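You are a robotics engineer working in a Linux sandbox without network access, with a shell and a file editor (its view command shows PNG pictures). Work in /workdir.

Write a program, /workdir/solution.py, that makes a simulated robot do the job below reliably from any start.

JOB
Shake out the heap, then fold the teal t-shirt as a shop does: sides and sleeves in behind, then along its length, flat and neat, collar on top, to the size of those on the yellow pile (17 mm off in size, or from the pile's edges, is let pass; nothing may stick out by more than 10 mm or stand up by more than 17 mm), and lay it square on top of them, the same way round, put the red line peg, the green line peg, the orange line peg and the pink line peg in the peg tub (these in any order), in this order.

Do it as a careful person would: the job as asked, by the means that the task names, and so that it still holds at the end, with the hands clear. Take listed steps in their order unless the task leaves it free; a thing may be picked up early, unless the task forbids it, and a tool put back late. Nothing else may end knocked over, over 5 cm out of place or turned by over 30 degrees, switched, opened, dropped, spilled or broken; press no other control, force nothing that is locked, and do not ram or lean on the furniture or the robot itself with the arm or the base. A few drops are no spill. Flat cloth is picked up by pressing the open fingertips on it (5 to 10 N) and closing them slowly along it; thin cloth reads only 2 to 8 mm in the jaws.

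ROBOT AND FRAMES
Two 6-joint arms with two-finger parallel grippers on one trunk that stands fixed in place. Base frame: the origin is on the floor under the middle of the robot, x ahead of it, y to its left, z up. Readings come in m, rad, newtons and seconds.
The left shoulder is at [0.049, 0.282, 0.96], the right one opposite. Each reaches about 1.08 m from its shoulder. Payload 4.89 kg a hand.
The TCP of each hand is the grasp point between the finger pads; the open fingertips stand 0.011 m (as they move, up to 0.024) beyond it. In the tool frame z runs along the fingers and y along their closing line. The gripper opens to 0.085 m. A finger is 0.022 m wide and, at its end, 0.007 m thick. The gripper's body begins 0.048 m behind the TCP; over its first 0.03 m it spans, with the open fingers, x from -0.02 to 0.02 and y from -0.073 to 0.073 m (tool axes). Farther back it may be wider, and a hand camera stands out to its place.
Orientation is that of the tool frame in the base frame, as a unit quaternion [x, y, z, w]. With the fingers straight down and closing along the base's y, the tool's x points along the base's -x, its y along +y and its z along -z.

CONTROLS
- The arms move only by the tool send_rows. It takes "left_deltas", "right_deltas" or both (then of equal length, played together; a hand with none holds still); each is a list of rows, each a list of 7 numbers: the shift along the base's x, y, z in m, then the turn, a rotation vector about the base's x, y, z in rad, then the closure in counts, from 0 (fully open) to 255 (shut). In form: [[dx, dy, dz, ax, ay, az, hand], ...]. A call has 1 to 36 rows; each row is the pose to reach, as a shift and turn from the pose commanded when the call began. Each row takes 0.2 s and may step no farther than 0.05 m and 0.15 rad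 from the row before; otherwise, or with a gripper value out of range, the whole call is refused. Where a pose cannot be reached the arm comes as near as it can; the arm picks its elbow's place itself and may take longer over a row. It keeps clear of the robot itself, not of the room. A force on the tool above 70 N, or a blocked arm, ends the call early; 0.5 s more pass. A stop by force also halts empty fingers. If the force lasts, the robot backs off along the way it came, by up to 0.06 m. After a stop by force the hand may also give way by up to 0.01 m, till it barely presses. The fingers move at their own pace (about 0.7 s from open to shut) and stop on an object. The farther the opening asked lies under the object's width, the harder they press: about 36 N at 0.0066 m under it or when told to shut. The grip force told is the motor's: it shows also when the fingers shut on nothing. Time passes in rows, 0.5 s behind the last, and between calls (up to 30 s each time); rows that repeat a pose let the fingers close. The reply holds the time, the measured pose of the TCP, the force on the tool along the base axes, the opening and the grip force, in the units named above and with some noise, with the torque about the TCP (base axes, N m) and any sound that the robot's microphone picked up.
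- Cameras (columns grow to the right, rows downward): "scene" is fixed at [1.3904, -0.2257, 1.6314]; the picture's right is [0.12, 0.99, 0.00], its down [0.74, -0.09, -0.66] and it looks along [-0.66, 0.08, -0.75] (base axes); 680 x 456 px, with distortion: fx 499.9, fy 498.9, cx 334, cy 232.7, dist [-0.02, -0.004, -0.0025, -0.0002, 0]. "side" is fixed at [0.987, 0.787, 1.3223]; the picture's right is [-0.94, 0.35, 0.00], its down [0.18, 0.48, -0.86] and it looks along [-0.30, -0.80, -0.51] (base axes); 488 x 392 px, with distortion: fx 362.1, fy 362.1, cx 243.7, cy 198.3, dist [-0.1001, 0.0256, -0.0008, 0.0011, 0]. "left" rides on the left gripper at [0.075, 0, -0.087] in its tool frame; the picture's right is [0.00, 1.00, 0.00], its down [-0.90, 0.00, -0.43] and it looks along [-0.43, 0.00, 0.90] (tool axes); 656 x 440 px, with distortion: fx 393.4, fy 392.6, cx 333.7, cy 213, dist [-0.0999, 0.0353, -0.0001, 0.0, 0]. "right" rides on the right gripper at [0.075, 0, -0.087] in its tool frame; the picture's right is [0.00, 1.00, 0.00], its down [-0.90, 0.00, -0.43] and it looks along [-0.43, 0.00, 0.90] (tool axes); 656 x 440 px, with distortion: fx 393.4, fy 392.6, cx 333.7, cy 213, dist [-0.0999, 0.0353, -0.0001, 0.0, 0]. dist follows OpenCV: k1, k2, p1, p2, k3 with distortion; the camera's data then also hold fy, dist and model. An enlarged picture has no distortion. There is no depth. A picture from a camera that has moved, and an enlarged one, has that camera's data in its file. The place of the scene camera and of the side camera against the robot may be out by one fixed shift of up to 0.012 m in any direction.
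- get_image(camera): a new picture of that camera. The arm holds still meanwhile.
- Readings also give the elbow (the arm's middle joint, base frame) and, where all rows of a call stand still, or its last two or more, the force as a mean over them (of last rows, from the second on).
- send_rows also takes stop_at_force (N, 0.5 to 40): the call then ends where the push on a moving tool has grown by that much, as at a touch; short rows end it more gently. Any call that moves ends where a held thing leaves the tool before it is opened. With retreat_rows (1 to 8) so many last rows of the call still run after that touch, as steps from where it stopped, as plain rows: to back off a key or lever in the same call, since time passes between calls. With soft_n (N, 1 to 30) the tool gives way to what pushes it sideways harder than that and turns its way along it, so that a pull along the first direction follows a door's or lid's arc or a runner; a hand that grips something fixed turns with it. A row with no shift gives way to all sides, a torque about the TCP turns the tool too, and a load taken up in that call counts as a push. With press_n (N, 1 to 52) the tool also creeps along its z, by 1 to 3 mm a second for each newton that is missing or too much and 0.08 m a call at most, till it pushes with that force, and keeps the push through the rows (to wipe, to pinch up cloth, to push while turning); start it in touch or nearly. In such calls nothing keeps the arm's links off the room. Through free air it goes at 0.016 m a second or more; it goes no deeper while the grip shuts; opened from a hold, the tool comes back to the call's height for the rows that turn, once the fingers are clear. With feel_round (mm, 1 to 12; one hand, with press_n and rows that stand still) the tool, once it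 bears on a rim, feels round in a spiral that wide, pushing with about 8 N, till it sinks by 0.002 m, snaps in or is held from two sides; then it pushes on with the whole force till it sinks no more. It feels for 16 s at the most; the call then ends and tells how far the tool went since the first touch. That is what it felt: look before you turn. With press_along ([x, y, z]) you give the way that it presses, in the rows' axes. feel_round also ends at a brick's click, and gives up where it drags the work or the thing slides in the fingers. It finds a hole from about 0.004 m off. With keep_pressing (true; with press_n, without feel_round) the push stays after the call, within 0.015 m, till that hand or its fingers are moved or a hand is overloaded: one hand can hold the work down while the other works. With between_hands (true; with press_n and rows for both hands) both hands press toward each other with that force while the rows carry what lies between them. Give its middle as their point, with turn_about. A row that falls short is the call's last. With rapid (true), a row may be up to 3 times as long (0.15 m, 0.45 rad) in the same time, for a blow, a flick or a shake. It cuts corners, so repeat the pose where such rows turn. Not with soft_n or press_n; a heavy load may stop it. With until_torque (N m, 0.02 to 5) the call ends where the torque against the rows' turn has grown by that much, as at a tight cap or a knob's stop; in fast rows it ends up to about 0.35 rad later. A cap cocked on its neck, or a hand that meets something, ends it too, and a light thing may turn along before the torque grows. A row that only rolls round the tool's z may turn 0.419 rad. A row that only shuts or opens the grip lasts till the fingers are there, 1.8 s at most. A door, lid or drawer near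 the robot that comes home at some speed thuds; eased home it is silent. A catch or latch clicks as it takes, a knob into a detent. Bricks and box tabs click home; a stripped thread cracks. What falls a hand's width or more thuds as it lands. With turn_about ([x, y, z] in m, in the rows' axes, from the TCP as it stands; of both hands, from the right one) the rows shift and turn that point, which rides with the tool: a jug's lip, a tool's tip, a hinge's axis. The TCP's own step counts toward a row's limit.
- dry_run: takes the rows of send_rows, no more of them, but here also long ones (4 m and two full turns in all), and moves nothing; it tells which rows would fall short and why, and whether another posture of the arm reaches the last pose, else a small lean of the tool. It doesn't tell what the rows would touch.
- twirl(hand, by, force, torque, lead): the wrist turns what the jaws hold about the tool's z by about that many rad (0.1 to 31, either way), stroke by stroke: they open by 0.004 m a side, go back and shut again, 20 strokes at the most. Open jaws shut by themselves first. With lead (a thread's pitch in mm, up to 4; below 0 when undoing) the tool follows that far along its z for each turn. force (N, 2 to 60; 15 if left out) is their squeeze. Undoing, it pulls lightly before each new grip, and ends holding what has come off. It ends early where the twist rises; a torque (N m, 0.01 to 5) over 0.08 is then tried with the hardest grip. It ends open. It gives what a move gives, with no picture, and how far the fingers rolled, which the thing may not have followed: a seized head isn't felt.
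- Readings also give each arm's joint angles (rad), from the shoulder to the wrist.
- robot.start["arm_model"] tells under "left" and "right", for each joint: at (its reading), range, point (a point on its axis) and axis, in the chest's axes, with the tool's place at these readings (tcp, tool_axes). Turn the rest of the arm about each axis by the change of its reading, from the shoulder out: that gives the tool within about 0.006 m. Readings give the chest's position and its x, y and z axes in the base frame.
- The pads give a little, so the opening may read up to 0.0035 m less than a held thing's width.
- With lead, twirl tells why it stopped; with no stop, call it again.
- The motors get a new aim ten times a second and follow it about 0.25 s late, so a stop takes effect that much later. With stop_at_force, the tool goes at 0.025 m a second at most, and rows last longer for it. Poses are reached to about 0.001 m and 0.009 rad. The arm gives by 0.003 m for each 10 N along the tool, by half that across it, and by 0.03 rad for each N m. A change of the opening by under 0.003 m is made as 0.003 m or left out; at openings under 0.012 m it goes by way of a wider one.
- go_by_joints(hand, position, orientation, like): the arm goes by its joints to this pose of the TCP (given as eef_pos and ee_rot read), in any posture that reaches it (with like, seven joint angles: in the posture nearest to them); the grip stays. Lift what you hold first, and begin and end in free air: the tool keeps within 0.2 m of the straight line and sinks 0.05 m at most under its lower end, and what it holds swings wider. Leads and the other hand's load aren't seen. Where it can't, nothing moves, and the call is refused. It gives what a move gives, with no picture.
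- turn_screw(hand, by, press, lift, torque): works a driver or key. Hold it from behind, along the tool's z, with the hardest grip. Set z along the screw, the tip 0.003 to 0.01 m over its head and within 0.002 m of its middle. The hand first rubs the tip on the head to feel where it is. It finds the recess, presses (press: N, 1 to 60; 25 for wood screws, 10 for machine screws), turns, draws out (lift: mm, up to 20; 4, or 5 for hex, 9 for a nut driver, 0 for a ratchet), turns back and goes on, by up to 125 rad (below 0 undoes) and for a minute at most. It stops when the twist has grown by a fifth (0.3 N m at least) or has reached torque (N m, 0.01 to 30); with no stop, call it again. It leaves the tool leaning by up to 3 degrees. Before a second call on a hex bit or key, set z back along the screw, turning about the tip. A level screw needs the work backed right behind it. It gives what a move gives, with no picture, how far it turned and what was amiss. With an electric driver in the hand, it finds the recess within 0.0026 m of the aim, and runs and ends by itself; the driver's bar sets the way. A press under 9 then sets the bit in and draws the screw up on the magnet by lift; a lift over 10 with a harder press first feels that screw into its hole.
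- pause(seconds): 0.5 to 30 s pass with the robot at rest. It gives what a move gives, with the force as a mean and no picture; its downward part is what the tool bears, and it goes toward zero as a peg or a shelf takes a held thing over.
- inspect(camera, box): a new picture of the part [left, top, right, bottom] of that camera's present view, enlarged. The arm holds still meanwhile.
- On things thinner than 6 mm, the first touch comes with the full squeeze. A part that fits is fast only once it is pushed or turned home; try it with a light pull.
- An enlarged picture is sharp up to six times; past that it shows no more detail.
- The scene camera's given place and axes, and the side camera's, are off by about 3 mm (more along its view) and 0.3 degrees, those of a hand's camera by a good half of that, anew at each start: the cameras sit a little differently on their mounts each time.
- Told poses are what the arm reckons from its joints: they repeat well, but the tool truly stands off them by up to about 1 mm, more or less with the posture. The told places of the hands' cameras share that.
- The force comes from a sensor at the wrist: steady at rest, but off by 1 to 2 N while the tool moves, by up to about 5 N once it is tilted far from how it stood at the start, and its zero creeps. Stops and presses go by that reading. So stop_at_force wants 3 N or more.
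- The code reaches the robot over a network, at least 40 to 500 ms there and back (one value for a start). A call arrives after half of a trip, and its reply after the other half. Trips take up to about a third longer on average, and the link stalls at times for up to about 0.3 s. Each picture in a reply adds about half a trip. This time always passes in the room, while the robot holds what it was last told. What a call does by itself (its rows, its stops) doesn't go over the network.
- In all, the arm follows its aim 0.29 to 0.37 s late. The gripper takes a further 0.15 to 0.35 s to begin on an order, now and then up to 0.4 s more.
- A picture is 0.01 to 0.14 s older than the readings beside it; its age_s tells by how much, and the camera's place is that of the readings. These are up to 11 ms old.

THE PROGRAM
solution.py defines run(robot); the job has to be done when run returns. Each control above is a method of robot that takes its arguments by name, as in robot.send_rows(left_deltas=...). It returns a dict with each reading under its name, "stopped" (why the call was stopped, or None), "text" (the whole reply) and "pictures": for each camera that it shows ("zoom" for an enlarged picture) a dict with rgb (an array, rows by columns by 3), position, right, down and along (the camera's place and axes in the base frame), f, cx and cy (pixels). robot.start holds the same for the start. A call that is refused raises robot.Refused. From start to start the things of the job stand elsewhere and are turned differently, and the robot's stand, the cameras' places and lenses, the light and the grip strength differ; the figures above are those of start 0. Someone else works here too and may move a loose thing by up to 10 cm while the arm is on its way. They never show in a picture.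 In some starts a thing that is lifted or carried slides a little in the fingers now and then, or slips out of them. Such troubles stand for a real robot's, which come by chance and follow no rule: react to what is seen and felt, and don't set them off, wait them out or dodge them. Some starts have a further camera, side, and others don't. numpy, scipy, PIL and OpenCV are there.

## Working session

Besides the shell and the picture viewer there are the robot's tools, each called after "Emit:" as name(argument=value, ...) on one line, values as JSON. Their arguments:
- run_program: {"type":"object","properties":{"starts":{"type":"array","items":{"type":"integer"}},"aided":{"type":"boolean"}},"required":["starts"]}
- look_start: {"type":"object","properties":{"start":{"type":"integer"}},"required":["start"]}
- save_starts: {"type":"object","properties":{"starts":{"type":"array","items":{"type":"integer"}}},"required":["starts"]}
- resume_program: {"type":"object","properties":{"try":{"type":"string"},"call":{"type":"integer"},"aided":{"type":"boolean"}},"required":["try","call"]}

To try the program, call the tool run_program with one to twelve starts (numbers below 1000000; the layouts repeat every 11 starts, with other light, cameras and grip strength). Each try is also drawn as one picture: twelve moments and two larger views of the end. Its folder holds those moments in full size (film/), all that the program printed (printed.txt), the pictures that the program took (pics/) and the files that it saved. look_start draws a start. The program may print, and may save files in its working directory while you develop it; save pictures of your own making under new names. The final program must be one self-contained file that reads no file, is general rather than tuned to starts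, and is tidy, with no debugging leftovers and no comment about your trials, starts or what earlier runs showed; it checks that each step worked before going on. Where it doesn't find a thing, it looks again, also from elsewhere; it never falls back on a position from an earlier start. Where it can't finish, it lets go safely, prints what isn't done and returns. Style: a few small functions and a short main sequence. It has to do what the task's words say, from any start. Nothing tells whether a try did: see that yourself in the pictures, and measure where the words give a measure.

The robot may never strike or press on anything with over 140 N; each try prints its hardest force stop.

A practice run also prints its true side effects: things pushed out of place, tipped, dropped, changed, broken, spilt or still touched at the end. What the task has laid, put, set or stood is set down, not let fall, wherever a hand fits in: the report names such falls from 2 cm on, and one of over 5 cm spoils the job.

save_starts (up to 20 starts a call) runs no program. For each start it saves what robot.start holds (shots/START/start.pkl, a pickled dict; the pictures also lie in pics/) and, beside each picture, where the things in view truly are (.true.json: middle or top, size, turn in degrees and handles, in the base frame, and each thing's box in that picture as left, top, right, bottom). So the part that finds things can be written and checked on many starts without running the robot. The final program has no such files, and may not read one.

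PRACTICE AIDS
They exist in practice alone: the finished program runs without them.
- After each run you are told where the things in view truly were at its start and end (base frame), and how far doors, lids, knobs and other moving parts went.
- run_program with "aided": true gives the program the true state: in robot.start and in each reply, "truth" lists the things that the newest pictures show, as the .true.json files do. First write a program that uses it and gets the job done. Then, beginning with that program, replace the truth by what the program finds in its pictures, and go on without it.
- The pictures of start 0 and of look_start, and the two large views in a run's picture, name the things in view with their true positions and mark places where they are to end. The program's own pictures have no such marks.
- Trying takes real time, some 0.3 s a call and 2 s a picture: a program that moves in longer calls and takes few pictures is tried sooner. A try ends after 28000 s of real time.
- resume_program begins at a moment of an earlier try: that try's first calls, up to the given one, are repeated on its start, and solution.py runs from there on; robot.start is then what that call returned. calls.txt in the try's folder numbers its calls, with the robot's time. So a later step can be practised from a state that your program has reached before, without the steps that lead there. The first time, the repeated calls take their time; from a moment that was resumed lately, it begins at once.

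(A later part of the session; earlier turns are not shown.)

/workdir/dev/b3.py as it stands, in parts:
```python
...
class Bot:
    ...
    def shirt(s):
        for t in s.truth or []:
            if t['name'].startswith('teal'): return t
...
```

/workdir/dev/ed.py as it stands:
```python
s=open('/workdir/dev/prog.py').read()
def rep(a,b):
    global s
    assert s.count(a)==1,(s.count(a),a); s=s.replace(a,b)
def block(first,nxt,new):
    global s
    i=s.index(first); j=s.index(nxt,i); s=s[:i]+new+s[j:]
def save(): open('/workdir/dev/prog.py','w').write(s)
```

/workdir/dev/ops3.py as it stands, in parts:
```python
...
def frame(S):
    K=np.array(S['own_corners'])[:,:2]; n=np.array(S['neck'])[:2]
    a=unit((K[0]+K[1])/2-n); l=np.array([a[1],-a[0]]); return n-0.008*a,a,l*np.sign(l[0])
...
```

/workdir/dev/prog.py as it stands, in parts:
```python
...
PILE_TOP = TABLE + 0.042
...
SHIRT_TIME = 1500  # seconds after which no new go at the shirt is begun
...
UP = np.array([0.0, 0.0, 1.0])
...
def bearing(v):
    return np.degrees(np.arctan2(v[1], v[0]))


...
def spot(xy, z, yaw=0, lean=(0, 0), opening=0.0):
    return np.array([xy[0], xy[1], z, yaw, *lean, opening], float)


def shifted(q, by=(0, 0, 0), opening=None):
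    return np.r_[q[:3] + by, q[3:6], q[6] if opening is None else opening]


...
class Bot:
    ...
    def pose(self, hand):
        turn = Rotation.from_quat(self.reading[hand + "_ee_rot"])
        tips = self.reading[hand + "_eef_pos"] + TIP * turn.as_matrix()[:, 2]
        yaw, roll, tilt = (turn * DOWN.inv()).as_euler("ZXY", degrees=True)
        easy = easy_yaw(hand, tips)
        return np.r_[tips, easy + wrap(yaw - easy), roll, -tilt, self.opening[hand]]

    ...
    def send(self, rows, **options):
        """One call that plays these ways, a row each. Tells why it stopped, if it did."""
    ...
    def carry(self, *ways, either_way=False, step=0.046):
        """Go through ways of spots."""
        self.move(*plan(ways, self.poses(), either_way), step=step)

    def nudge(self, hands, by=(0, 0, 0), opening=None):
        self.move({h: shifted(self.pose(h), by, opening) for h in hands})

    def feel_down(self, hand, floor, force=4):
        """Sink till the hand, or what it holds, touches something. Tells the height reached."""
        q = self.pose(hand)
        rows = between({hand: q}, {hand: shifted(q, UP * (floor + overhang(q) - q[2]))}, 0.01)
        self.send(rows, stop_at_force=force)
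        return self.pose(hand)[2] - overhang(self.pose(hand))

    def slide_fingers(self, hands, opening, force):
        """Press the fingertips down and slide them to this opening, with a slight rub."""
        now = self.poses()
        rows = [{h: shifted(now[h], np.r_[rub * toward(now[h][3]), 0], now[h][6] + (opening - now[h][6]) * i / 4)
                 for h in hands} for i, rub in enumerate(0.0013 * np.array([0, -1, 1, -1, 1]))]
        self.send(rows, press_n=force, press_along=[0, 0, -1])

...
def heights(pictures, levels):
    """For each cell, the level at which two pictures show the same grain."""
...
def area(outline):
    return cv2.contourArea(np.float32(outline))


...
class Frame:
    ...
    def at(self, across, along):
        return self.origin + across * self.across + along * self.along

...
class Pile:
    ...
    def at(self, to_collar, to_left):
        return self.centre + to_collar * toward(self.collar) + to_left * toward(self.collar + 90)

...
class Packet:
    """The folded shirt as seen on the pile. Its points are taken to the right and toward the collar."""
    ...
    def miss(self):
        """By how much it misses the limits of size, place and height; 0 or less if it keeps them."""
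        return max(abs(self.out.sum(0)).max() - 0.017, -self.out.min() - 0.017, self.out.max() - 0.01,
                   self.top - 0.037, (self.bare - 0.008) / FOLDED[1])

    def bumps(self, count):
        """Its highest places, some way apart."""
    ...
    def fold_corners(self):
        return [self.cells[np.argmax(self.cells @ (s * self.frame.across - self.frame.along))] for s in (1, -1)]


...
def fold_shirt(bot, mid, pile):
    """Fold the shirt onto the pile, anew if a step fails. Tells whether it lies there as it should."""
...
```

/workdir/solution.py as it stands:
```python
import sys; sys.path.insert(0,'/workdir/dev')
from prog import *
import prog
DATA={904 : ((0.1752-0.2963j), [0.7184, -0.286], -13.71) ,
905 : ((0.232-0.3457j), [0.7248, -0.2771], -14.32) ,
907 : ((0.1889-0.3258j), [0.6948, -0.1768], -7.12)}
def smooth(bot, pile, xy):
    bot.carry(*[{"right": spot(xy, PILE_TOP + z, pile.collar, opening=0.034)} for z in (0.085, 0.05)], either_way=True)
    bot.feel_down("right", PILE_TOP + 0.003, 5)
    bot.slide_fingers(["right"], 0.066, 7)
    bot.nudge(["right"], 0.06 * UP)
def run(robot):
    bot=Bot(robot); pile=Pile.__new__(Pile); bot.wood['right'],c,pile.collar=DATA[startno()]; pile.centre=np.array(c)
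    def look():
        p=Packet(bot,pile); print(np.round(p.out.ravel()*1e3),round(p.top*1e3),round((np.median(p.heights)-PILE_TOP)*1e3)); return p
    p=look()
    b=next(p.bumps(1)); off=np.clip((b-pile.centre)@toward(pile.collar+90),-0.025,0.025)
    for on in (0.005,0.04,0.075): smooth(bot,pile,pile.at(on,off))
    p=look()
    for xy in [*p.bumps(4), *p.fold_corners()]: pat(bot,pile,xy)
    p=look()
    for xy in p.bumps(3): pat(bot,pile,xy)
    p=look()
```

View /workdir/v/a.png

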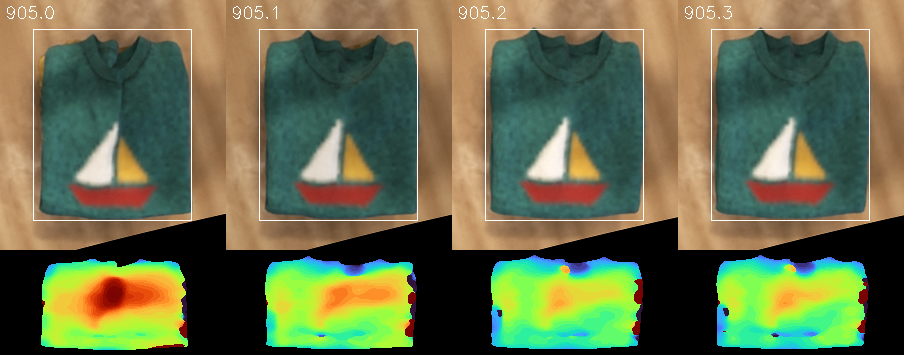

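```bash
cd /workdir && sed -n 692,722p dev/prog.py && sed -n 862,980p dev/prog.py
```

```text
    What laying it by its side does not mend is shaken out again: by a sleeve if one can be told,
    else in turn by the corner that hung lowest and by a free tip on the near side.
    """
    lays, aim, by_corner = [], None, False
    while bot.reading["t"] < SHIRT_TIME:
        outline, face_up = see_shirt(bot, mid)
        (whole, shirt), (one, side), strip = fit(outline, LAID), fit(outline, ONE_SIDE), as_strip(outline)
        log('FIT', np.round([whole, one], 4), face_up, shirt.origin, bearing(shirt.along), bearing(side.along), area(outline))  #dev
        K['looked'] = K.get('looked', 0) + 1  #dev
        if whole < 0.007 and face_up and area(outline) > 0.118 and 85 < bearing(shirt.along) < 125 and not (K.get('reject') and K['reject'].pop()):  #dev
        #final if whole < 0.007 and face_up and area(outline) > 0.118 and 85 < bearing(shirt.along) < 125:
            return shirt
        if K['looked'] >= K['looks']: raise SystemError('enough looks')  #dev
        if one < 0.006 and 15 < bearing(side.along) < 130 and "same face" not in lays and len(lays) < 3:
            lay_by_side(bot, mid, *sleeve_and_hem(side), turn_over=not face_up)
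            lays.append("same face" if face_up else "turned over")
        elif strip and face_up and aim is None and not lays:
            log('OPEN')  #dev
            lay_by_side(bot, mid, *[strip.at(strip.sides(u)[0] + 0.013, u) for u in (0.065, 0.385)], turn_over=True)
            lays.append("turned over")
        else:
            sleeve = find_sleeve(outline)
            by_corner = not (sleeve or by_corner or aim is None)
            if K.pop('wild', 0): sleeve = middle(outline) + K['off'], 0  #dev
            log('TIP', sleeve, aim, 's' if sleeve else 'c' if by_corner else 'f')  #dev
            hold = sleeve or within_tip(outline, loose_tip(outline, aim))
            if right_reach(hold[0]) > 1.03:
                hold = bring_over(bot, mid, outline, *hold)
            corner = shake_out(bot, mid, *hold)
            lays, aim = [], [0.55, mid - 0.08] if by_corner else corner
    raise Trouble("the shirt does not lie open")


class Packet:
    """The folded shirt as seen on the pile. Its points are taken to the right and toward the collar."""

    def __init__(self, bot, pile):
        bot.carry({h: spot(q, max(q[2], 0.95), q[3], opening=OPEN) for h, q in bot.poses().items()})
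        log('VIEWS', *pile.centre, pile.collar)  #dev
        pictures = [look_down(bot, "right", pile.centre + [0.03, 0.06 * s], PILE_TOP + 0.29) for s in (1, -1)]
        view = np.where(GRID[..., 1] > pile.centre[1], *[colours(p, PILE_TOP + 0.012) for p in pictures])
        outline = find(view, "teal")
        if outline is None or not shows_print(view, outline) or area(outline) > 0.06:
            raise Trouble("the shirt does not lie folded on the pile")
        self.frame = Frame(outline, pile.centre, toward(pile.collar))
        self.out = np.array([self.frame.points.max(0), -self.frame.points.min(0)]) - FOLDED / 2
        self.bare = (cells(view, "yellow") > covered(outline)).sum() * CELL ** 2
        inner = cv2.erode(covered(outline), np.ones((15, 15), np.uint8)) > 0
        self.cells, self.heights = GRID[inner], heights(pictures, PILE_TOP + np.arange(0, 0.07, 0.002))[inner]
        self.top = np.percentile(self.heights, 98) - PILE_TOP
        log('END', np.round((self.out.sum(0) + FOLDED) * 1e3), 'right far left near', np.round(self.out.ravel() * 1e3), 'top', round(self.top * 1e3), 'bare', round(self.bare * 1e4))  #dev

    def miss(self):
        """By how much it misses the limits of size, place and height; 0 or less if it keeps them."""
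        return max(abs(self.out.sum(0)).max() - 0.017, -self.out.min() - 0.017, self.out.max() - 0.01,
                   self.top - 0.037, (self.bare - 0.008) / FOLDED[1])

    def bumps(self, count):
        """Its highest places, some way apart."""
        near = cdist(self.cells[::7], self.cells) < 0.014
        places, levels = self.cells[::7], np.array([np.percentile(self.heights[k], 30) for k in near])
        for _ in range(count):
            xy = places[np.argmax(levels)]
            levels[np.linalg.norm(places - xy, axis=1) < 0.036] = 0
            yield xy

    def strokes(self, slack):
        """For each edge that lies too far out or in: the place to press, the way out, and how far to draw."""
        found, frame = [], self.frame
        edges = frame.across, frame.along, -frame.across, -frame.along
        for outward, out, half in zip(edges, self.out.ravel(), np.tile(FOLDED / 2, 2)):
            sideways = toward(bearing(outward) + 90)
            depth, side = ((frame.outline - frame.origin) @ np.array([outward, sideways]).T).T
            side = np.clip(np.median(side[depth > depth.max() - 0.005]), -0.06, 0.06)
            if not -0.007 - slack < out < 0.004 + slack:
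                found.append((frame.origin + side * sideways + (half + min(out, 0.012) - 0.02) * outward,
                              outward, -2 * np.clip(out, -0.008, 0.011)))
        return found

    def fold_corners(self):
        return [self.cells[np.argmax(self.cells @ (s * self.frame.across - self.frame.along))] for s in (1, -1)]


def pat(bot, pile, xy):
    """Press one place of the folded shirt down."""
    bot.carry(*[{"right": spot(xy, PILE_TOP + z, pile.collar, opening=0.022)} for z in (0.075, 0.028)],
              either_way=True)
    bot.feel_down("right", PILE_TOP + 0.003, 12)
    bot.nudge(["right"], 0.06 * UP)


def stroke(bot, xy, outward, by):
    """Press on one edge of the folded shirt, with the open fingers held along it, and draw it in or out."""
    bot.carry(*[{"right": spot(xy, PILE_TOP + z, bearing(outward), opening=0.05)} for z in (0.075, 0.03)],
              either_way=True)
    bot.feel_down("right", PILE_TOP + 0.002, 5)
    q = bot.pose("right")
    log('STROKE', np.round([*xy, bearing(outward), by, q[2] - PILE_TOP], 3))  #dev
    bot.send([{"right": shifted(q, np.r_[k * by * outward, 0])} for k in (0.25, 0.5, 0.75, 1, 1)])
    bot.nudge(["right"], 0.06 * UP)


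def neaten(bot, pile):
    """Pat the shirt on the pile down and draw its edges to the pile's. Gives how it then lies."""
    packet = Packet(bot, pile)
    pats, strokes = [*packet.bumps(4), *packet.fold_corners()], []
    for slack in (0.002, 0.002, 0.003, 0.004, 0.005, 0.005, 0.005):
        if not pats + strokes or packet.miss() > 0.03:
            break
        for xy in pats:
            pat(bot, pile, xy)
        for way in strokes:
            stroke(bot, *way)
        packet = Packet(bot, pile)
        pats, strokes = list(packet.bumps(3 * (packet.top > 0.0295 + slack))), packet.strokes(slack)
    return packet


def fold_shirt(bot, mid, pile):
    """Fold the shirt onto the pile, anew if a step fails. Tells whether it lies there as it should."""
    packet = None
    for _ in range(8):
        try:
            if packet:
                packet, frame = None, packet.frame
                take_off_pile(bot, mid, pile, frame)
            shirt = spread(bot, mid)
            if K.get('stop'): return  #dev
            fold_near_side(bot, mid, shirt)
            fold_far_side(bot, mid)
            survey(bot, mid)
            pile.look(bot)
            pile.bring_in_reach(bot)
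            fold_onto_pile(bot, see_strip(bot, mid), pile)
            packet = neaten(bot, pile)
            if packet.miss() <= 0.001:
                return True
            print(f"Folding: the shirt misses the limits by {1000 * packet.miss():.0f} mm")
        except Trouble as trouble:
            print("Folding:", trouble)
            log('TROUBLE', trouble)  #dev
            let_go(bot, mid)
        if K.get('once'): return  #dev
        if bot.reading["t"] > SHIRT_TIME - (400 if packet else 0):
            break
    return False


# ---------------------------------------------------------------- the pegs
```

```bash
cd /workdir && cat > /tmp/t/e1.py <<'EOF'
exec(open('/workdir/dev/ed.py').read())
rep('''        if whole < 0.007 and face_up and area(outline) > 0.118 and 85 < bearing(shirt.along) < 125 and not (K.get('reject') and K['reject'].pop()):  #dev
        #final if whole < 0.007 and face_up and area(outline) > 0.118 and 85 < bearing(shirt.along) < 125:
''','''        least = 0.129 if bot.reading["t"] < 0.7 * SHIRT_TIME else 0.118  # a twisted hem takes from the area
        if whole < 0.007 and face_up and area(outline) > least and 85 < bearing(shirt.along) < 125:
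''')
rep("self.top - 0.037,","self.top - 0.035,")
rep('''    def strokes(self, slack):''','''    def pleat(self):
        """Places below the collar, in line with its highest point there; none if it has no room to widen."""
        across, along = ((self.cells - self.frame.origin) @ np.array([self.frame.across, self.frame.along]).T).T
        chest = (abs(across) < 0.025) & (along > 0) & (along < 0.08)
        if self.out[:, 0].sum() > 0.001 or not chest.any():
            return []
        ridge = np.median(across[chest & (self.heights >= np.percentile(self.heights[chest], 85))])
        return [self.frame.at(ridge, on) for on in (0.005, 0.04, 0.075)]

    def strokes(self, slack):''')
block('def pat(bot, pile, xy):','def fold_shirt(','''def press_on(bot, xy, yaw, opening, force):
    """Come down on the folded shirt with the right fingertips."""
    bot.carry(*[{"right": spot(xy, PILE_TOP + z, yaw, opening=opening)} for z in (0.075, 0.03)], either_way=True)
    bot.feel_down("right", PILE_TOP + 0.003, force)


def smooth(bot, pile, xy):
    """Press on both sides of a pleat and part the fingers."""
    press_on(bot, xy, pile.collar, 0.034, 5)
    bot.slide_fingers(["right"], 0.066, 7)
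    bot.nudge(["right"], 0.06 * UP)


def pat(bot, pile, xy):
    press_on(bot, xy, pile.collar, 0.022, 12)
    bot.nudge(["right"], 0.06 * UP)


def stroke(bot, xy, outward, by):
    """Press on one edge, with the open fingers held along it, and draw it in or out."""
    press_on(bot, xy, bearing(outward), 0.05, 5)
    q = bot.pose("right")
    log('STROKE', np.round([*xy, bearing(outward), by, q[2] - PILE_TOP], 3))  #dev
    bot.send([{"right": shifted(q, np.r_[k * by * outward, 0])} for k in (0.25, 0.5, 0.75, 1, 1)])
    bot.nudge(["right"], 0.06 * UP)


def neaten(bot, pile):
    """Smooth the shirt on the pile, pat it down and draw its edges to the pile's. Gives how it then lies."""
    packet = Packet(bot, pile)
    log('PLEAT', len(packet.pleat()))  #dev
    for xy in packet.pleat():
        smooth(bot, pile, xy)
    pats, strokes = [*packet.bumps(4), *packet.fold_corners()], []
    for slack in (0.002, 0.002, 0.003, 0.004, 0.005, 0.005):
        if not pats + strokes or packet.miss() > 0.03:
            break
        for xy in pats:
            pat(bot, pile, xy)
        for way in strokes:
            stroke(bot, *way)
        packet = Packet(bot, pile)
        pats, strokes = list(packet.bumps(3 * (packet.top > 0.0295 + slack))), packet.strokes(slack)
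    return packet


''')
rep('''            if packet.miss() <= 0.001:
                return True
''','''            if K.pop('redo', 0): log('REDO', packet.miss()); continue  #dev
            if packet.miss() <= 0:
                return True
''')
save()
EOF
python3 /tmp/t/e1.py && cat > dev/knobs.py <<'EOF'
BASE=dict(looks=14,pegs=0,once=0,stop=0,redo=1)
def vary(n): return {}
EOF
cp dev/prog.py solution.py; sed -n 1,60p dev/sim.py
```

```text
"""kinematic stand-in that draws flat pictures of a layout; catches slips in the code and reach problems"""
import sys,json,glob,os,time; sys.path[:0]=['/workdir/dev']
import numpy as np, cv2
from scipy.spatial.transform import Rotation as Rot
from geo import project
import prog,aid,lib,knobs
from prog import toward,SHIRT
RGB={'red':(200,50,45),'green':(50,130,60),'orange':(220,110,40),'pink':(220,120,160)}
def rect(c,a,l,w): u,v=toward(a),toward(a+90); return np.array([c+u*l/2*i+v*w/2*j for i,j in((1,1),(1,-1),(-1,-1),(-1,1))])
class Sim:
    class Refused(Exception): pass
    def __init__(s,n,script=None):
        th=json.load(open(f'/workdir/shots/{n%11}/pics/000_scene.true.json'))['things']; g=lambda k:[t for t in th if k in t['name']]
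        s.S={'t':0.0,'stopped':None,'left_eef_pos':[0.5,0.25,1.05],'right_eef_pos':[0.52,-0.2,1.03]}
        for h in('left','right'): s.S.update({h+'_ee_rot':[0,1,0,0],h+'_width':0.085,h+'_contact_force':[0,0,0]})
        s.start=dict(s.S); s.pegs={t['name'].split()[0]:[np.array(t['centre'][:2]),t['yaw']+90] for t in g('line peg')}; s.held=None
        y=g('yellow'); s.pile=(np.array(y[0]['centre'][:2]),y[0]['yaw']+90) if y else (np.array([0.718,-0.517]),-5)
        t=g('tub')[0]; s.tub=np.array(t.get('top',t.get('centre'))[:2])
        K=np.array(g('teal')[0]['own_corners'])[:,:2]; c=np.array(g('teal')[0]['centre'][:2]); s.shirt=cv2.convexHull(np.float32([*K[2:],*rect(c,0,0.12,0.12)]))[:,0]; s.print=None; s.z=0.742
        s.script=script or ['diag','flat','half','strip','packet','strip','down','diag','flat','half','strip','packet']; s.closed=set()
    def lay(s,what):
        mid=(s.S['left_eef_pos'][1]+s.S['right_eef_pos'][1])/2; P=SHIRT.copy(); f=prog.STRIP/2; s.z=0.745
        o,a={'diag':((0.755,mid-0.195),62),'flat':((0.83,mid-0.19),108),'down':((0.88,mid-0.21),90),'half':((0.76,mid-0.19),105),'strip':((0.77,mid-0.19),105),'packet':(s.pile[0]+0.114*toward(s.pile[1]),s.pile[1]+180),'heap':((0.75,mid),0)}[what]
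        if what in('half','strip'): P[:,0]=np.clip(P[:,0],-f,1 if what=='half' else f)
        if what=='down': P[:,0]=np.clip(P[:,0],-1,f)
        if what=='packet': P=np.clip(P,[-0.094,0],[0.094,0.228])+[float(os.environ.get('OFF',0)),0]; s.z=0.797
        if what=='heap': P=P*0.4
        a=toward(a); M=np.array([[a[1],-a[0]],a]); s.shirt=o+P@M; s.print=None if what in('down','heap') else o+rect(np.array([0,0.2]),0,0.09,0.025)@M
        if what=='diag': s.shirt-=np.outer(np.maximum(0,(s.shirt-[0.88,mid])@toward(18)),toward(18)); s.shirt[:,1]=np.maximum(s.shirt[:,1],mid-0.24)
    def send_rows(s,**k):
        lim=3 if k.get('rapid') else 1; s.S['stopped']=None; start=np.array(s.S['right_eef_pos'])
        for h in('left','right'):
            r=k.get(h+'_deltas')
            if r is None: continue
            r=np.array(r); assert 1<=len(r)<=36; p=np.vstack([np.zeros(6),r[:,:6]]); R=Rot.from_rotvec(p[:,3:])
            assert np.linalg.norm(np.diff(p[:,:3],axis=0),axis=1).max()<=0.05*lim,'step'
            assert (R[1:]*R[:-1].inv()).magnitude().max()<=0.15*lim,'turn'
            assert r[:,6].min()>=0 and r[:,6].max()<=255
            P=s.S[h+'_eef_pos']+r[-1,:3]; s.S[h+'_eef_pos']=list(P); s.S[h+'_ee_rot']=list((R[-1]*Rot.from_quat(s.S[h+'_ee_rot'])).as_quat()); s.S[h+'_width']=max(0.006,0.085*(1-r[-1,6]/255)); n=len(r)
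            if r[-1,6]==255 and h not in s.closed:
                s.closed.add(h); near=[c for c,v in s.pegs.items() if np.linalg.norm(v[0]-P[:2])<0.012]
                if near and h=='left' and 'press_n' not in k: s.held=near[0]
                elif h=='right': s.cloth=True
            if s.held and h=='left': s.pegs[s.held][0]=P[:2].copy(); s.S['left_width']=0.017
            if r[-1,6]<255 and h in s.closed:
                s.closed.discard(h)
                if h=='left': s.held=None
                if h=='right' and 'press_n' not in k and s.script: s.lay(s.script.pop(0))
        if s.closed=={'right'} and abs(s.S['right_eef_pos'][2]-0.865)<0.02 and not any(v for v in k if v.startswith('left')) and s.S['right_eef_pos'][0]<0.8:
            y=s.S['right_eef_pos'][1]; s.shirt=np.array([(0.76,y),(0.85,y+0.2),(0.82,y+0.35),(0.7,y+0.3),(0.68,y+0.1)]); s.print=None; s.z=0.745
        if 'right_deltas' in k and 'left_deltas' not in k and not s.closed:
            for p in start+np.array(k['right_deltas'])[:,:3]:
                v=toward(s.pile[1]+90); e=(p[:2]-s.pile[0])@v
                if p[2]<0.775 and abs((p[:2]-s.pile[0])@toward(s.pile[1]))<0.05 and abs(e)<0.11: s.pile=(p[:2]-v*np.sign(e)*0.11,prog.wrap((Rot.from_quat(s.S['right_ee_rot'])*prog.DOWN.inv()).as_euler('ZXY',degrees=True)[0]-90,180))
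        d=s.S['left_eef_pos'][1]-s.S['right_eef_pos'][1]; s.S['right_contact_force']=[0,5*(d>0.415),0]
        s.S['t']+=0.2*n+0.7; return dict(s.S)
    def get_image(s,camera):
        if camera=='scene': p=dict(position=np.array([1.39,-0.22,1.63]),right=np.array([0.12,0.99,0]),down=np.array([0.74,-0.09,-0.66]),along=np.array([-0.66,0.08,-0.75]),f=500,cx=334,cy=232)
        else:
            M=Rot.from_quat(s.S[camera+'_ee_rot']).as_matrix(); p=dict(position=s.S[camera+'_eef_pos']+M@[0.075,0,-0.087],right=M[:,1],down=M@[-0.903,0,-0.43],along=M@[-0.43,0,0.903],f=393,cx=333,cy=213)
```

```bash
cd /tmp/t; rm -f log.txt; timeout 500 python3 /workdir/dev/sim.py 861 862 2>&1 | tail; grep -E '^(UNREACH move|CLO|Tra|TRO|=====|PLEAT|REDO|END)' log.txt | cut -c1-150 | head -40
```

```text
===== 861
END [189. 231.] right far left near [-0. -1. -0.  3.] top 32 bare 4
PLEAT 3
END [189. 231.] right far left near [-0. -1. -0.  3.] top 32 bare 4
END [189. 231.] right far left near [-0. -1. -0.  3.] top 32 bare 4
END [189. 231.] right far left near [-0. -1. -0.  3.] top 32 bare 4
REDO -0.003002199818509882
END [189. 232.] right far left near [-0. -1.  0.  3.] top 32 bare 5
PLEAT 3
END [189. 232.] right far left near [-0. -1.  0.  3.] top 32 bare 5
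END [189. 232.] right far left near [-0. -1.  0.  3.] top 32 bare 5
END [189. 232.] right far left near [-0. -1.  0.  3.] top 32 bare 5
=====T 514 10 [] (array([ 0.726, -0.279]), -13.0)
===== 862
END [189. 229.] right far left near [ 0. -0.  0. -0.] top 32 bare 4
PLEAT 3
END [189. 229.] right far left near [ 0. -0.  0. -0.] top 32 bare 4
END [189. 229.] right far left near [ 0. -0.  0. -0.] top 32 bare 4
END [189. 229.] right far left near [ 0. -0.  0. -0.] top 32 bare 4
REDO -0.003002199818509882
END [189. 229.] right far left near [-0. -1.  0.  1.] top 32 bare 5
PLEAT 3
END [189. 229.] right far left near [-0. -1.  0.  1.] top 32 bare 5
END [189. 229.] right far left near [-0. -1.  0.  1.] top 32 bare 5
END [189. 229.] right far left near [-0. -1.  0.  1.] top 32 bare 5
=====T 489 9 [] (array([ 0.7 , -0.21]), 4.0)
```

Emit:
run_program(starts=[860,861,862,863,864,865,866,867,868,869], aided=true)

```text
start 860: the program ran to its end; ended at 702 s after 290 calls; force stops 0; side effects: none; picture: runs/030_start860/film.png
truly, at the start (base frame, m): teal t-shirt middle [1.022, -0.39, 0.772], its own corners (two of the hem, then the upper outer ends) [[1.033, -0.468, 0.741], [1.019, -0.397, 0.741], [1.117, -0.333, 0.741], [0.95, -0.45, 0.741]], the middle of its top edge [1.039, -0.304, 0.745], 20% lying open; red line peg middle [0.822, 0.401, 0.756], turned 86.0 degrees; tub top [0.937, 0.379, 0.752], turned -92.0 degrees; green line peg middle [0.758, 0.207, 0.748], turned 7.0 degrees; orange line peg middle [0.647, 0.364, 0.748], turned 156.0 degrees; pink line peg middle [0.759, 0.345, 0.756], turned -17.0 degrees; folded yellow t-shirt middle [0.72, -0.287, 0.771], turned -102.0 degrees; folded yellow t-shirt middle [0.724, -0.293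, 0.75], turned -105.0 degrees; cream laundry board middle [0.862, 0.381, 0.744], turned -92.0 degrees; peg tub middle [0.937, 0.379, 0.77], turned -92.0 degrees
truly, at the end (base frame, m): teal t-shirt middle [0.716, -0.28, 0.794], its own corners (two of the hem, then the upper outer ends) [[0.813, -0.232, 0.788], [0.803, -0.335, 0.787], [0.765, -0.276, 0.793], [0.763, -0.302, 0.796]], the middle of its top edge [0.825, -0.307, 0.783], 29% lying open; red line peg middle [0.822, 0.401, 0.756], turned 86.0 degrees; tub top [0.937, 0.379, 0.752], turned -92.0 degrees; green line peg middle [0.594, 0.515, 0.748], turned 90.0 degrees; orange line peg middle [0.647, 0.364, 0.748], turned 156.0 degrees; pink line peg middle [0.749, 0.514, 0.748], turned -90.0 degrees; folded yellow t-shirt middle [0.724, -0.284, 0.771], turned -102.0 degrees; folded yellow t-shirt middle [0.726, -0.293, 0.75], turned -105.0 degrees

start 861: the program ran to its end; ended at 849 s after 385 calls; force stops 0; side effects: none; picture: runs/030_start861/film.png
truly, at the start (base frame, m): teal t-shirt middle [0.959, -0.361, 0.772], its own corners (two of the hem, then the upper outer ends) [[0.984, -0.437, 0.741], [0.957, -0.369, 0.741], [1.042, -0.289, 0.741], [0.899, -0.434, 0.741]], the middle of its top edge [0.96, -0.275, 0.745], 20% lying open; red line peg middle [0.793, 0.418, 0.756], turned -10.0 degrees; tub top [0.908, 0.378, 0.752], turned -90.0 degrees; green line peg middle [0.798, 0.191, 0.748], turned 156.0 degrees; orange line peg middle [0.734, 0.474, 0.753], turned 23.0 degrees; pink line peg middle [0.722, 0.289, 0.754], turned -2.0 degrees; cream laundry board middle [0.833, 0.378, 0.744], turned -90.0 degrees; peg tub middle [0.908, 0.378, 0.77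], turned -90.0 degrees; folded yellow t-shirt middle [0.726, -0.279, 0.771], turned -103.0 degrees; folded yellow t-shirt middle [0.731, -0.286, 0.75], turned -106.0 degrees
truly, at the end (base frame, m): teal t-shirt middle [0.796, 0.052, 0.747], its own corners (two of the hem, then the upper outer ends) [[0.685, -0.119, 0.742], [0.932, -0.164, 0.755], [0.738, 0.023, 0.741], [0.625, 0.182, 0.749]], the middle of its top edge [0.808, 0.235, 0.742], 59% lying open; red line peg middle [0.793, 0.418, 0.756], turned -10.0 degrees; tub top [0.908, 0.378, 0.752], turned -90.0 degrees; green line peg middle [0.601, 0.4, 0.748], turned 94.0 degrees; orange line peg middle [0.734, 0.474, 0.753], turned 23.0 degrees; pink line peg middle [0.601, 0.517, 0.748], turned -93.0 degrees
FAIL SystemError('enough looks')

start 862: the program ran to its end; ended at 503 s after 234 calls; force stops 0; side effects: none; picture: runs/030_start862/film.png
truly, at the start (base frame, m): teal t-shirt middle [0.982, -0.281, 0.772], its own corners (two of the hem, then the upper outer ends) [[1.006, -0.357, 0.741], [0.98, -0.289, 0.741], [1.065, -0.209, 0.741], [0.921, -0.354, 0.741]], the middle of its top edge [0.983, -0.195, 0.745], 20% lying open; red line peg middle [0.779, 0.445, 0.756], turned -127.0 degrees; tub top [0.853, 0.556, 0.75], turned 173.0 degrees; green line peg middle [0.795, 0.302, 0.748], turned 169.0 degrees; orange line peg middle [0.676, 0.499, 0.753], turned 161.0 degrees; pink line peg middle [0.698, 0.407, 0.756], turned 13.0 degrees; folded yellow t-shirt middle [0.7, -0.21, 0.771], turned -86.0 degrees; folded yellow t-shirt middle [0.707, -0.215, 0.75], turned -89.0 degrees; cream laundry board middle [0.83, 0.45, 0.744], turned -90.0 degrees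; peg tub middle [0.853, 0.558, 0.768], turned 173.0 degrees
truly, at the end (base frame, m): teal t-shirt middle [0.794, 0.011, 0.762], its own corners (two of the hem, then the upper outer ends) [[0.83, -0.089, 0.742], [0.829, 0.161, 0.742], [0.74, 0.045, 0.741], [0.759, -0.057, 0.744]], the middle of its top edge [0.781, -0.018, 0.772], 27% lying open; red line peg middle [0.779, 0.445, 0.756], turned -127.0 degrees; tub top [0.853, 0.556, 0.75], turned 173.0 degrees; green line peg middle [0.6, 0.57, 0.748], turned 87.0 degrees; orange line peg middle [0.676, 0.499, 0.753], turned 161.0 degrees; pink line peg middle [0.698, 0.407, 0.756], turned 13.0 degrees; folded yellow t-shirt middle [0.678, -0.197, 0.771], turned -75.0 degrees; folded yellow t-shirt middle [0.708, -0.214, 0.75], turned -89.0 degrees; cream laundry board middle [0.83, 0.45, 0.744], turned -90.0 degrees; peg tub middle [0.853, 0.558, 0.768], turned 173.0 degrees
Folding: a hand fell short
Folding: a hand fell short
Letting go: a hand fell short
Folding: a hand fell short
Folding: a hand fell short
Folding: a hand fell short
Folding: a hand fell short
Folding: a hand fell short
Folding: a hand fell short

start 863: the program ran to its end; ended at 896 s after 414 calls; force stops 0; side effects: none; picture: runs/030_start863/film.png
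truly, at the start (base frame, m): teal t-shirt middle [0.988, -0.285, 0.772], its own corners (two of the hem, then the upper outer ends) [[0.991, -0.364, 0.741], [0.984, -0.292, 0.741], [1.087, -0.237, 0.741], [0.91, -0.339, 0.741]], the middle of its top edge [1.011, -0.201, 0.745], 21% lying open; red line peg middle [0.743, 0.583, 0.748], turned 4.0 degrees; tub top [0.862, 0.557, 0.75], turned -92.0 degrees; green line peg middle [0.79, 0.41, 0.756], turned 10.0 degrees; orange line peg middle [0.693, 0.575, 0.748], turned -176.0 degrees; pink line peg middle [0.707, 0.431, 0.756], turned -145.0 degrees; folded yellow t-shirt middle [0.699, -0.179, 0.771], turned -96.0 degrees; folded yellow t-shirt middle [0.704, -0.186, 0.75], turned -99.0 degrees
truly, at the end (base frame, m): teal t-shirt middle [0.82, 0.082, 0.747], its own corners (two of the hem, then the upper outer ends) [[0.694, 0.066, 0.757], [0.861, 0.011, 0.75], [0.725, -0.078, 0.78], [0.81, 0.344, 0.741]], the middle of its top edge [0.683, 0.124, 0.742], 54% lying open; red line peg middle [0.743, 0.583, 0.748], turned 4.0 degrees; tub top [0.866, 0.563, 0.75], turned -90.0 degrees; green line peg middle [0.596, 0.496, 0.748], turned 88.0 degrees; orange line peg middle [0.693, 0.575, 0.748], turned -176.0 degrees; pink line peg middle [0.601, 0.614, 0.748], turned -89.0 degrees
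FAIL SystemError('enough looks')

start 864: the program ran to its end; ended at 752 s after 373 calls; force stops 0; side effects: none; picture: runs/030_start864/film.png
truly, at the start (base frame, m): teal t-shirt middle [0.965, -0.367, 0.772], its own corners (two of the hem, then the upper outer ends) [[0.995, -0.441, 0.741], [0.964, -0.375, 0.741], [1.043, -0.289, 0.741], [0.91, -0.444, 0.741]], the middle of its top edge [0.96, -0.281, 0.745], 20% lying open; red line peg middle [0.857, 0.489, 0.748], turned 74.0 degrees; tub top [0.905, 0.35, 0.752], turned -90.0 degrees; green line peg middle [0.807, 0.325, 0.756], turned 175.0 degrees; orange line peg middle [0.743, 0.479, 0.748], turned 9.0 degrees; pink line peg middle [0.707, 0.3, 0.756], turned 1.0 degrees; cream laundry board middle [0.83, 0.35, 0.744], turned -90.0 degrees; peg tub middle [0.905, 0.35, 0.77], turned -90.0 degrees; folded yellow t-shirt middle [0.706, -0.416, 0.771], turned -82.0 degrees; folded yellow t-shirt middle [0.713, -0.421, 0.75], turned -85.0 degrees
truly, at the end (base frame, m): teal t-shirt middle [0.701, -0.417, 0.794], its own corners (two of the hem, then the upper outer ends) [[0.773, -0.366, 0.784], [0.82, -0.469, 0.803], [0.738, -0.41, 0.789], [0.753, -0.444, 0.799]], the middle of its top edge [0.806, -0.407, 0.783], 27% lying open; red line peg middle [0.857, 0.489, 0.748], turned 74.0 degrees; tub top [0.905, 0.35, 0.752], turned -90.0 degrees; green line peg middle [0.807, 0.325, 0.756], turned 175.0 degrees; orange line peg middle [0.743, 0.479, 0.748], turned 9.0 degrees; pink line peg middle [0.707, 0.3, 0.756], turned 1.0 degrees; folded yellow t-shirt middle [0.709, -0.413, 0.771], turned -82.0 degrees; folded yellow t-shirt middle [0.714, -0.42, 0.75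], turned -84.0 degrees

start 865: the program ran to its end; ended at 632 s after 295 calls; force stops 0; side effects: none; picture: runs/030_start865/film.png
truly, at the start (base frame, m): teal t-shirt middle [1.012, -0.407, 0.772], its own corners (two of the hem, then the upper outer ends) [[1.028, -0.485, 0.741], [1.01, -0.415, 0.741], [1.103, -0.344, 0.741], [0.944, -0.473, 0.741]], the middle of its top edge [1.023, -0.321, 0.745], 21% lying open; red line peg middle [0.814, 0.381, 0.756], turned -156.0 degrees; tub top [0.93, 0.379, 0.752], turned -91.0 degrees; green line peg middle [0.763, 0.222, 0.748], turned -127.0 degrees; orange line peg middle [0.643, 0.384, 0.748], turned -91.0 degrees; pink line peg middle [0.753, 0.342, 0.756], turned -16.0 degrees; folded yellow t-shirt middle [0.72, -0.38, 0.771], turned -84.0 degrees; folded yellow t-shirt middle [0.726, -0.384, 0.75], turned -86.0 degrees; cream laundry board middle [0.855, 0.38, 0.744], turned -91.0 degrees
truly, at the end (base frame, m): teal t-shirt middle [0.716, -0.379, 0.793], its own corners (two of the hem, then the upper outer ends) [[0.806, -0.288, 0.793], [0.814, -0.412, 0.786], [0.757, -0.355, 0.798], [0.775, -0.393, 0.794]], the middle of its top edge [0.822, -0.368, 0.784], 29% lying open; red line peg middle [0.814, 0.381, 0.756], turned -156.0 degrees; tub top [0.93, 0.379, 0.752], turned -91.0 degrees; green line peg middle [0.739, 0.447, 0.756], turned -86.0 degrees; orange line peg middle [0.643, 0.384, 0.748], turned -91.0 degrees; pink line peg middle [0.753, 0.342, 0.756], turned -16.0 degrees; folded yellow t-shirt middle [0.723, -0.379, 0.771], turned -84.0 degrees; folded yellow t-shirt middle [0.728, -0.384, 0.75], turned -86.0 degrees

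start 866: the program ran to its end; ended at 795 s after 321 calls; force stops 0; side effects: none; picture: runs/030_start866/film.png
truly, at the start (base frame, m): teal t-shirt middle [0.993, -0.476, 0.772], its own corners (two of the hem, then the upper outer ends) [[0.992, -0.556, 0.741], [0.989, -0.483, 0.741], [1.095, -0.434, 0.741], [0.912, -0.526, 0.741]], the middle of its top edge [1.021, -0.394, 0.745], 20% lying open; red line peg middle [0.746, 0.395, 0.753], turned 61.0 degrees; tub top [0.905, 0.3, 0.752], turned -90.0 degrees; green line peg middle [0.765, 0.127, 0.748], turned -71.0 degrees; orange line peg middle [0.652, 0.326, 0.748], turned -8.0 degrees; pink line peg middle [0.717, 0.278, 0.756], turned -116.0 degrees; folded yellow t-shirt middle [0.702, -0.345, 0.771], turned -86.0 degrees; folded yellow t-shirt middle [0.709, -0.35, 0.75], turned -88.0 degrees; cream laundry board middle [0.83, 0.3, 0.744], turned -90.0 degrees
truly, at the end (base frame, m): teal t-shirt middle [0.769, -0.185, 0.771], its own corners (two of the hem, then the upper outer ends) [[0.915, -0.186, 0.745], [0.783, -0.16, 0.742], [0.764, -0.142, 0.762], [0.718, -0.246, 0.761]], the middle of its top edge [0.727, -0.158, 0.75], 18% lying open; red line peg middle [0.746, 0.395, 0.753], turned 62.0 degrees; tub top [0.905, 0.3, 0.752], turned -90.0 degrees; green line peg middle [0.604, 0.431, 0.748], turned -90.0 degrees; orange line peg middle [0.652, 0.326, 0.748], turned -8.0 degrees; pink line peg middle [0.717, 0.278, 0.756], turned -116.0 degrees
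Folding: a hand fell short
Folding: a hand fell short
FAIL SystemError('enough looks')

start 867: the program ran to its end; ended at 672 s after 321 calls; force stops 0; side effects: none; picture: runs/030_start867/film.png
truly, at the start (base frame, m): teal t-shirt middle [0.951, -0.343, 0.772], its own corners (two of the hem, then the upper outer ends) [[0.97, -0.42, 0.741], [0.949, -0.35, 0.741], [1.04, -0.277, 0.741], [0.885, -0.41, 0.741]], the middle of its top edge [0.959, -0.256, 0.745], 21% lying open; red line peg middle [0.829, 0.361, 0.756], turned 171.0 degrees; tub top [0.93, 0.37, 0.752], turned -85.0 degrees; green line peg middle [0.773, 0.189, 0.748], turned -137.0 degrees; orange line peg middle [0.794, 0.439, 0.756], turned 175.0 degrees; pink line peg middle [0.717, 0.322, 0.756], turned -51.0 degrees; folded yellow t-shirt middle [0.717, -0.303, 0.771], turned -65.0 degrees; folded yellow t-shirt middle [0.725, -0.306, 0.75], turned -68.0 degrees; cream laundry board middle [0.855, 0.363, 0.744], turned -85.0 degrees; peg tub middle [0.93, 0.37, 0.77], turned -85.0 degrees
truly, at the end (base frame, m): teal t-shirt middle [0.709, -0.305, 0.793], its own corners (two of the hem, then the upper outer ends) [[0.781, -0.251, 0.79], [0.847, -0.343, 0.788], [0.72, -0.288, 0.788], [0.768, -0.31, 0.792]], the middle of its top edge [0.802, -0.259, 0.783], 29% lying open; red line peg middle [0.829, 0.361, 0.756], turned 171.0 degrees; tub top [0.93, 0.37, 0.752], turned -85.0 degrees; green line peg middle [0.604, 0.504, 0.748], turned -92.0 degrees; orange line peg middle [0.795, 0.44, 0.756], turned 175.0 degrees; pink line peg middle [0.716, 0.323, 0.756], turned -47.0 degrees; folded yellow t-shirt middle [0.72, -0.304, 0.771], turned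 -65.0 degrees; folded yellow t-shirt middle [0.726, -0.306, 0.75], turned -68.0 degrees

start 868: the program ran to its end; ended at 701 s after 316 calls; force stops 0; side effects: none; picture: runs/030_start868/film.png
truly, at the start (base frame, m): teal t-shirt middle [0.968, -0.463, 0.772], its own corners (two of the hem, then the upper outer ends) [[0.984, -0.541, 0.741], [0.966, -0.471, 0.741], [1.059, -0.4, 0.741], [0.9, -0.529, 0.741]], the middle of its top edge [0.979, -0.377, 0.745], 21% lying open; red line peg middle [0.79, 0.29, 0.756], turned -10.0 degrees; tub top [0.905, 0.25, 0.752], turned -90.0 degrees; green line peg middle [0.804, 0.104, 0.748], turned 61.0 degrees; orange line peg middle [0.705, 0.343, 0.753], turned 54.0 degrees; pink line peg middle [0.687, 0.195, 0.756], turned -58.0 degrees; folded yellow t-shirt middle [0.691, -0.411, 0.771], turned -89.0 degrees; folded yellow t-shirt middle [0.697, -0.417, 0.75], turned -91.0 degrees
truly, at the end (base frame, m): teal t-shirt middle [0.81, -0.096, 0.75], its own corners (two of the hem, then the upper outer ends) [[0.966, 0.042, 0.742], [0.767, 0.064, 0.755], [0.554, -0.128, 0.741], [1.015, -0.203, 0.759]], the middle of its top edge [0.781, -0.243, 0.742], 69% lying open; red line peg middle [0.79, 0.29, 0.756], turned -10.0 degrees; tub top [0.905, 0.25, 0.752], turned -90.0 degrees; green line peg middle [0.598, 0.27, 0.748], turned 86.0 degrees; orange line peg middle [0.705, 0.343, 0.753], turned 54.0 degrees; pink line peg middle [0.687, 0.195, 0.756], turned -58.0 degrees
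FAIL SystemError('enough looks')

start 869: the program ran to its end; ended at 746 s after 341 calls; force stops 0; side effects: kid pile was pushed out of place; picture: runs/030_start869/film.png
truly, at the start (base frame, m): teal t-shirt middle [0.958, -0.439, 0.772], its own corners (two of the hem, then the upper outer ends) [[0.941, -0.516, 0.741], [0.953, -0.444, 0.741], [1.066, -0.417, 0.741], [0.87, -0.471, 0.741]], the middle of its top edge [1.002, -0.364, 0.745], 21% lying open; red line peg middle [0.74, 0.374, 0.748], turned 36.0 degrees; tub top [0.905, 0.25, 0.752], turned -90.0 degrees; green line peg middle [0.788, 0.231, 0.756], turned -141.0 degrees; orange line peg middle [0.669, 0.309, 0.753], turned 90.0 degrees; pink line peg middle [0.728, 0.21, 0.756], turned -15.0 degrees; cream laundry board middle [0.83, 0.25, 0.744], turned -90.0 degrees; peg tub middle [0.905, 0.25, 0.77], turned -90.0 degrees
truly, at the end (base frame, m): teal t-shirt middle [0.815, -0.115, 0.75], its own corners (two of the hem, then the upper outer ends) [[0.953, 0.056, 0.744], [0.722, 0.075, 0.742], [0.582, -0.159, 0.741], [0.983, -0.208, 0.756]], the middle of its top edge [0.811, -0.253, 0.742], 72% lying open; red line peg middle [0.74, 0.374, 0.748], turned 36.0 degrees; tub top [0.905, 0.25, 0.752], turned -90.0 degrees; green line peg middle [0.788, 0.231, 0.756], turned -141.0 degrees; orange line peg middle [0.669, 0.309, 0.753], turned 90.0 degrees; pink line peg middle [0.728, 0.21, 0.756], turned -15.0 degrees
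Folding: the fingers caught no cloth
Folding: the fingers caught no cloth
Letting go: stopped in row 3 (left hand): the held thing left the tool; the commanded pose is now the measured one
FAIL SystemError('enough looks')
```

```bash
cd /workdir && cat dev/flow.py | head -30; python3 dev/flow.py 030 | cut -c1-420; for d in runs/030*; do echo ${d: -3} $(grep -E '^(END|PLEAT|REDO)' $d/log.txt | sed -E 's/END \[[^]]*\] right far left near//; s/bare.*//; s/\.//g; s/REDO.*/\n   ->/; s/ +/ /g'); done
```

```text
"""step summary of runs: python3 flow.py 021"""
import sys,glob,re,ast
for D in sorted(sum([glob.glob(f'/workdir/runs/{a}*') for a in sys.argv[1:]],[])):
    out=D[-3:]
    for l in open(D+'/log.txt'):
        n=[float(v) for v in re.findall(r'-?\d+\.?\d*(?:e-?\d+)?',l[4:])] if l[:3] in('FIT','PIN','END') else 0
        if l.startswith('VARY'): out+=' ||'
        elif l.startswith('FIT '): out+=' %s%d/%d'%('U' if 'True' in l else 'D',n[0]*1e3,n[1]*1e3)
        elif l.startswith('TIP'): out+=' tip-'+l.split()[-1]
        elif l.startswith('OVER'): out+=' over'
        elif l.startswith('OPEN'): out+=' open'
        elif l.startswith('FIT2'): out+=' H'
        elif l.startswith('STRIP'): out+=' S'
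        elif l.startswith('END'): out+=' E'
        elif l.startswith('PINCH') and n[0]>0: out+=' re'
        elif l.startswith('TROUBLE'): out+=' X(%s)'%l[8:30].strip()
        elif l.startswith('Trace'): out+=' CRASH'
    print(out)
860 || D23/16 tip-f U10/4 U5/3 H S E E re U17/11 open D11/5 U12/8 tip-s U8/3 U4/3 H S E E E E E
861 || D24/16 tip-f U6/3 U4/3 H S E E E U17/12 open D13/7 tip-f re re D16/9 tip-c D16/9 tip-f D17/13 tip-c D13/4 D14/8 tip-s D16/10 tip-c D14/12 tip-s re U15/9 tip-c U17/11 CRASH
862 || D23/16 tip-f U9/4 U8/4 tip-s over X(a hand fell short) D22/13 tip-f D11/9 tip-s D14/8 tip-c over D16/10 tip-f D7/3 U5/4 re U6/2 tip-s over X(a hand fell short) X(a hand fell short) X(a hand fell short) X(a hand fell short) X(a hand fell short) X(a hand fell short) X(a hand fell short)
863 || D23/16 tip-f U8/2 U6/2 tip-s over U11/2 U4/3 tip-s over U11/3 U4/2 H re S E E E E re re U18/12 open D14/8 tip-f D18/14 tip-c over D19/12 tip-f U17/13 tip-s U15/9 tip-c over D13/12 CRASH
864 || D23/16 tip-f U7/2 U5/3 re H re S E E E E re U21/13 tip-f D17/8 tip-c D18/12 tip-f U8/2 U8/4 tip-s U9/2 U6/4 H S E E E E E E
865 || D23/16 tip-f U8/3 U5/2 H S E E E re U15/11 open D11/2 U6/4 re re U7/2 tip-s U9/1 U4/2 H S E E E E
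866 || D23/16 tip-f U9/3 U10/3 tip-s X(a hand fell short) D21/11 tip-f D17/12 tip-c D16/10 tip-f U12/2 U7/3 tip-s U9/2 U6/2 H S E E E E re U15/9 open D12/7 tip-f D19/13 tip-c X(a hand fell short) D22/15 CRASH
867 || D24/16 tip-f U9/2 U4/2 H S E E re U18/12 open D11/3 U7/5 U7/4 tip-s U7/2 U5/3 H S E E E E E E
868 || D24/16 tip-f U13/5 U6/3 H S E E E re U17/10 open D12/3 U10/6 tip-s U16/10 tip-c D14/13 tip-f D15/8 tip-c D19/12 tip-f D11/9 tip-s D14/6 tip-s D15/6 U13/9 CRASH
869 || D24/16 tip-f U10/4 U5/4 H S E E re re X(the fingers caught no) D21/13 tip-f U17/10 tip-c D17/9 tip-f D11/6 tip-c D12/11 tip-s D14/8 tip-c D18/13 tip-f D16/11 tip-c D12/2 re re X(the fingers caught no) D13/3 re re U15/7 CRASH
860 [5 1 1 1] top 36 PLEAT 0 [ 5 -4 5 -1] top 28 -> [ 8 -2 -1 1] top 42 PLEAT 0 [10 -0 1 -0] top 28 [ 3 1 3 -0] top 34 [ 7 2 4 -1] top 28 [ 4 3 5 -1] top 32
861 [ 3 -10 -3 3] top 48 PLEAT 3 [ 7 -5 6 1] top 32 [ 5 -6 3 -0] top 30 ->
862
863 [-0 -1 -3 -1] top 44 PLEAT 3 [-0 -3 7 -1] top 32 [ 1 -2 2 -1] top 32 [ 1 -0 3 -1] top 30 ->
864 [12 -2 -2 -4] top 40 PLEAT 0 [16 -2 13 -5] top 26 [ 7 -1 3 -4] top 36 [ 7 -1 5 -5] top 32 -> [ 6 -4 -7 -3] top 42 PLEAT 3 [17 -4 -3 -5] top 26 [11 -3 -2 -4] top 28 [ 4 -6 -1 -4] top 34 [ 8 -1 -0 -4] top 26 [ 3 -4 1 -4] top 28
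865 [ 8 -9 -2 -2] top 38 PLEAT 0 [ 6 -2 -0 -3] top 26 [ 3 -0 1 -2] top 28 -> [10 -4 -1 -2] top 42 PLEAT 0 [11 -2 5 -3] top 30 [-1 -1 6 -4] top 32 [ 4 1 7 -4] top 32
866 [ 5 -0 -0 -0] top 38 PLEAT 0 [ 5 2 2 -1] top 32 [ 6 2 2 -1] top 30 [ 5 -2 4 -1] top 30 ->
867 [ 1 -3 -3 -4] top 36 PLEAT 3 [ 4 1 -2 -6] top 28 -> [12 -7 4 -2] top 34 PLEAT 0 [12 -6 6 -1] top 30 [12 -3 6 -2] top 30 [ 9 -3 4 -2] top 34 [ 7 -4 7 -2] top 34 [ 8 -4 7 -2] top 30
868 [ 9 -12 -2 3] top 40 PLEAT 0 [11 -8 4 5] top 26 [ 1 -8 4 5] top 30 ->
869 [ 5 1 -8 -4] top 38 PLEAT 3 [ 4 4 -2 -6] top 24 ->
```

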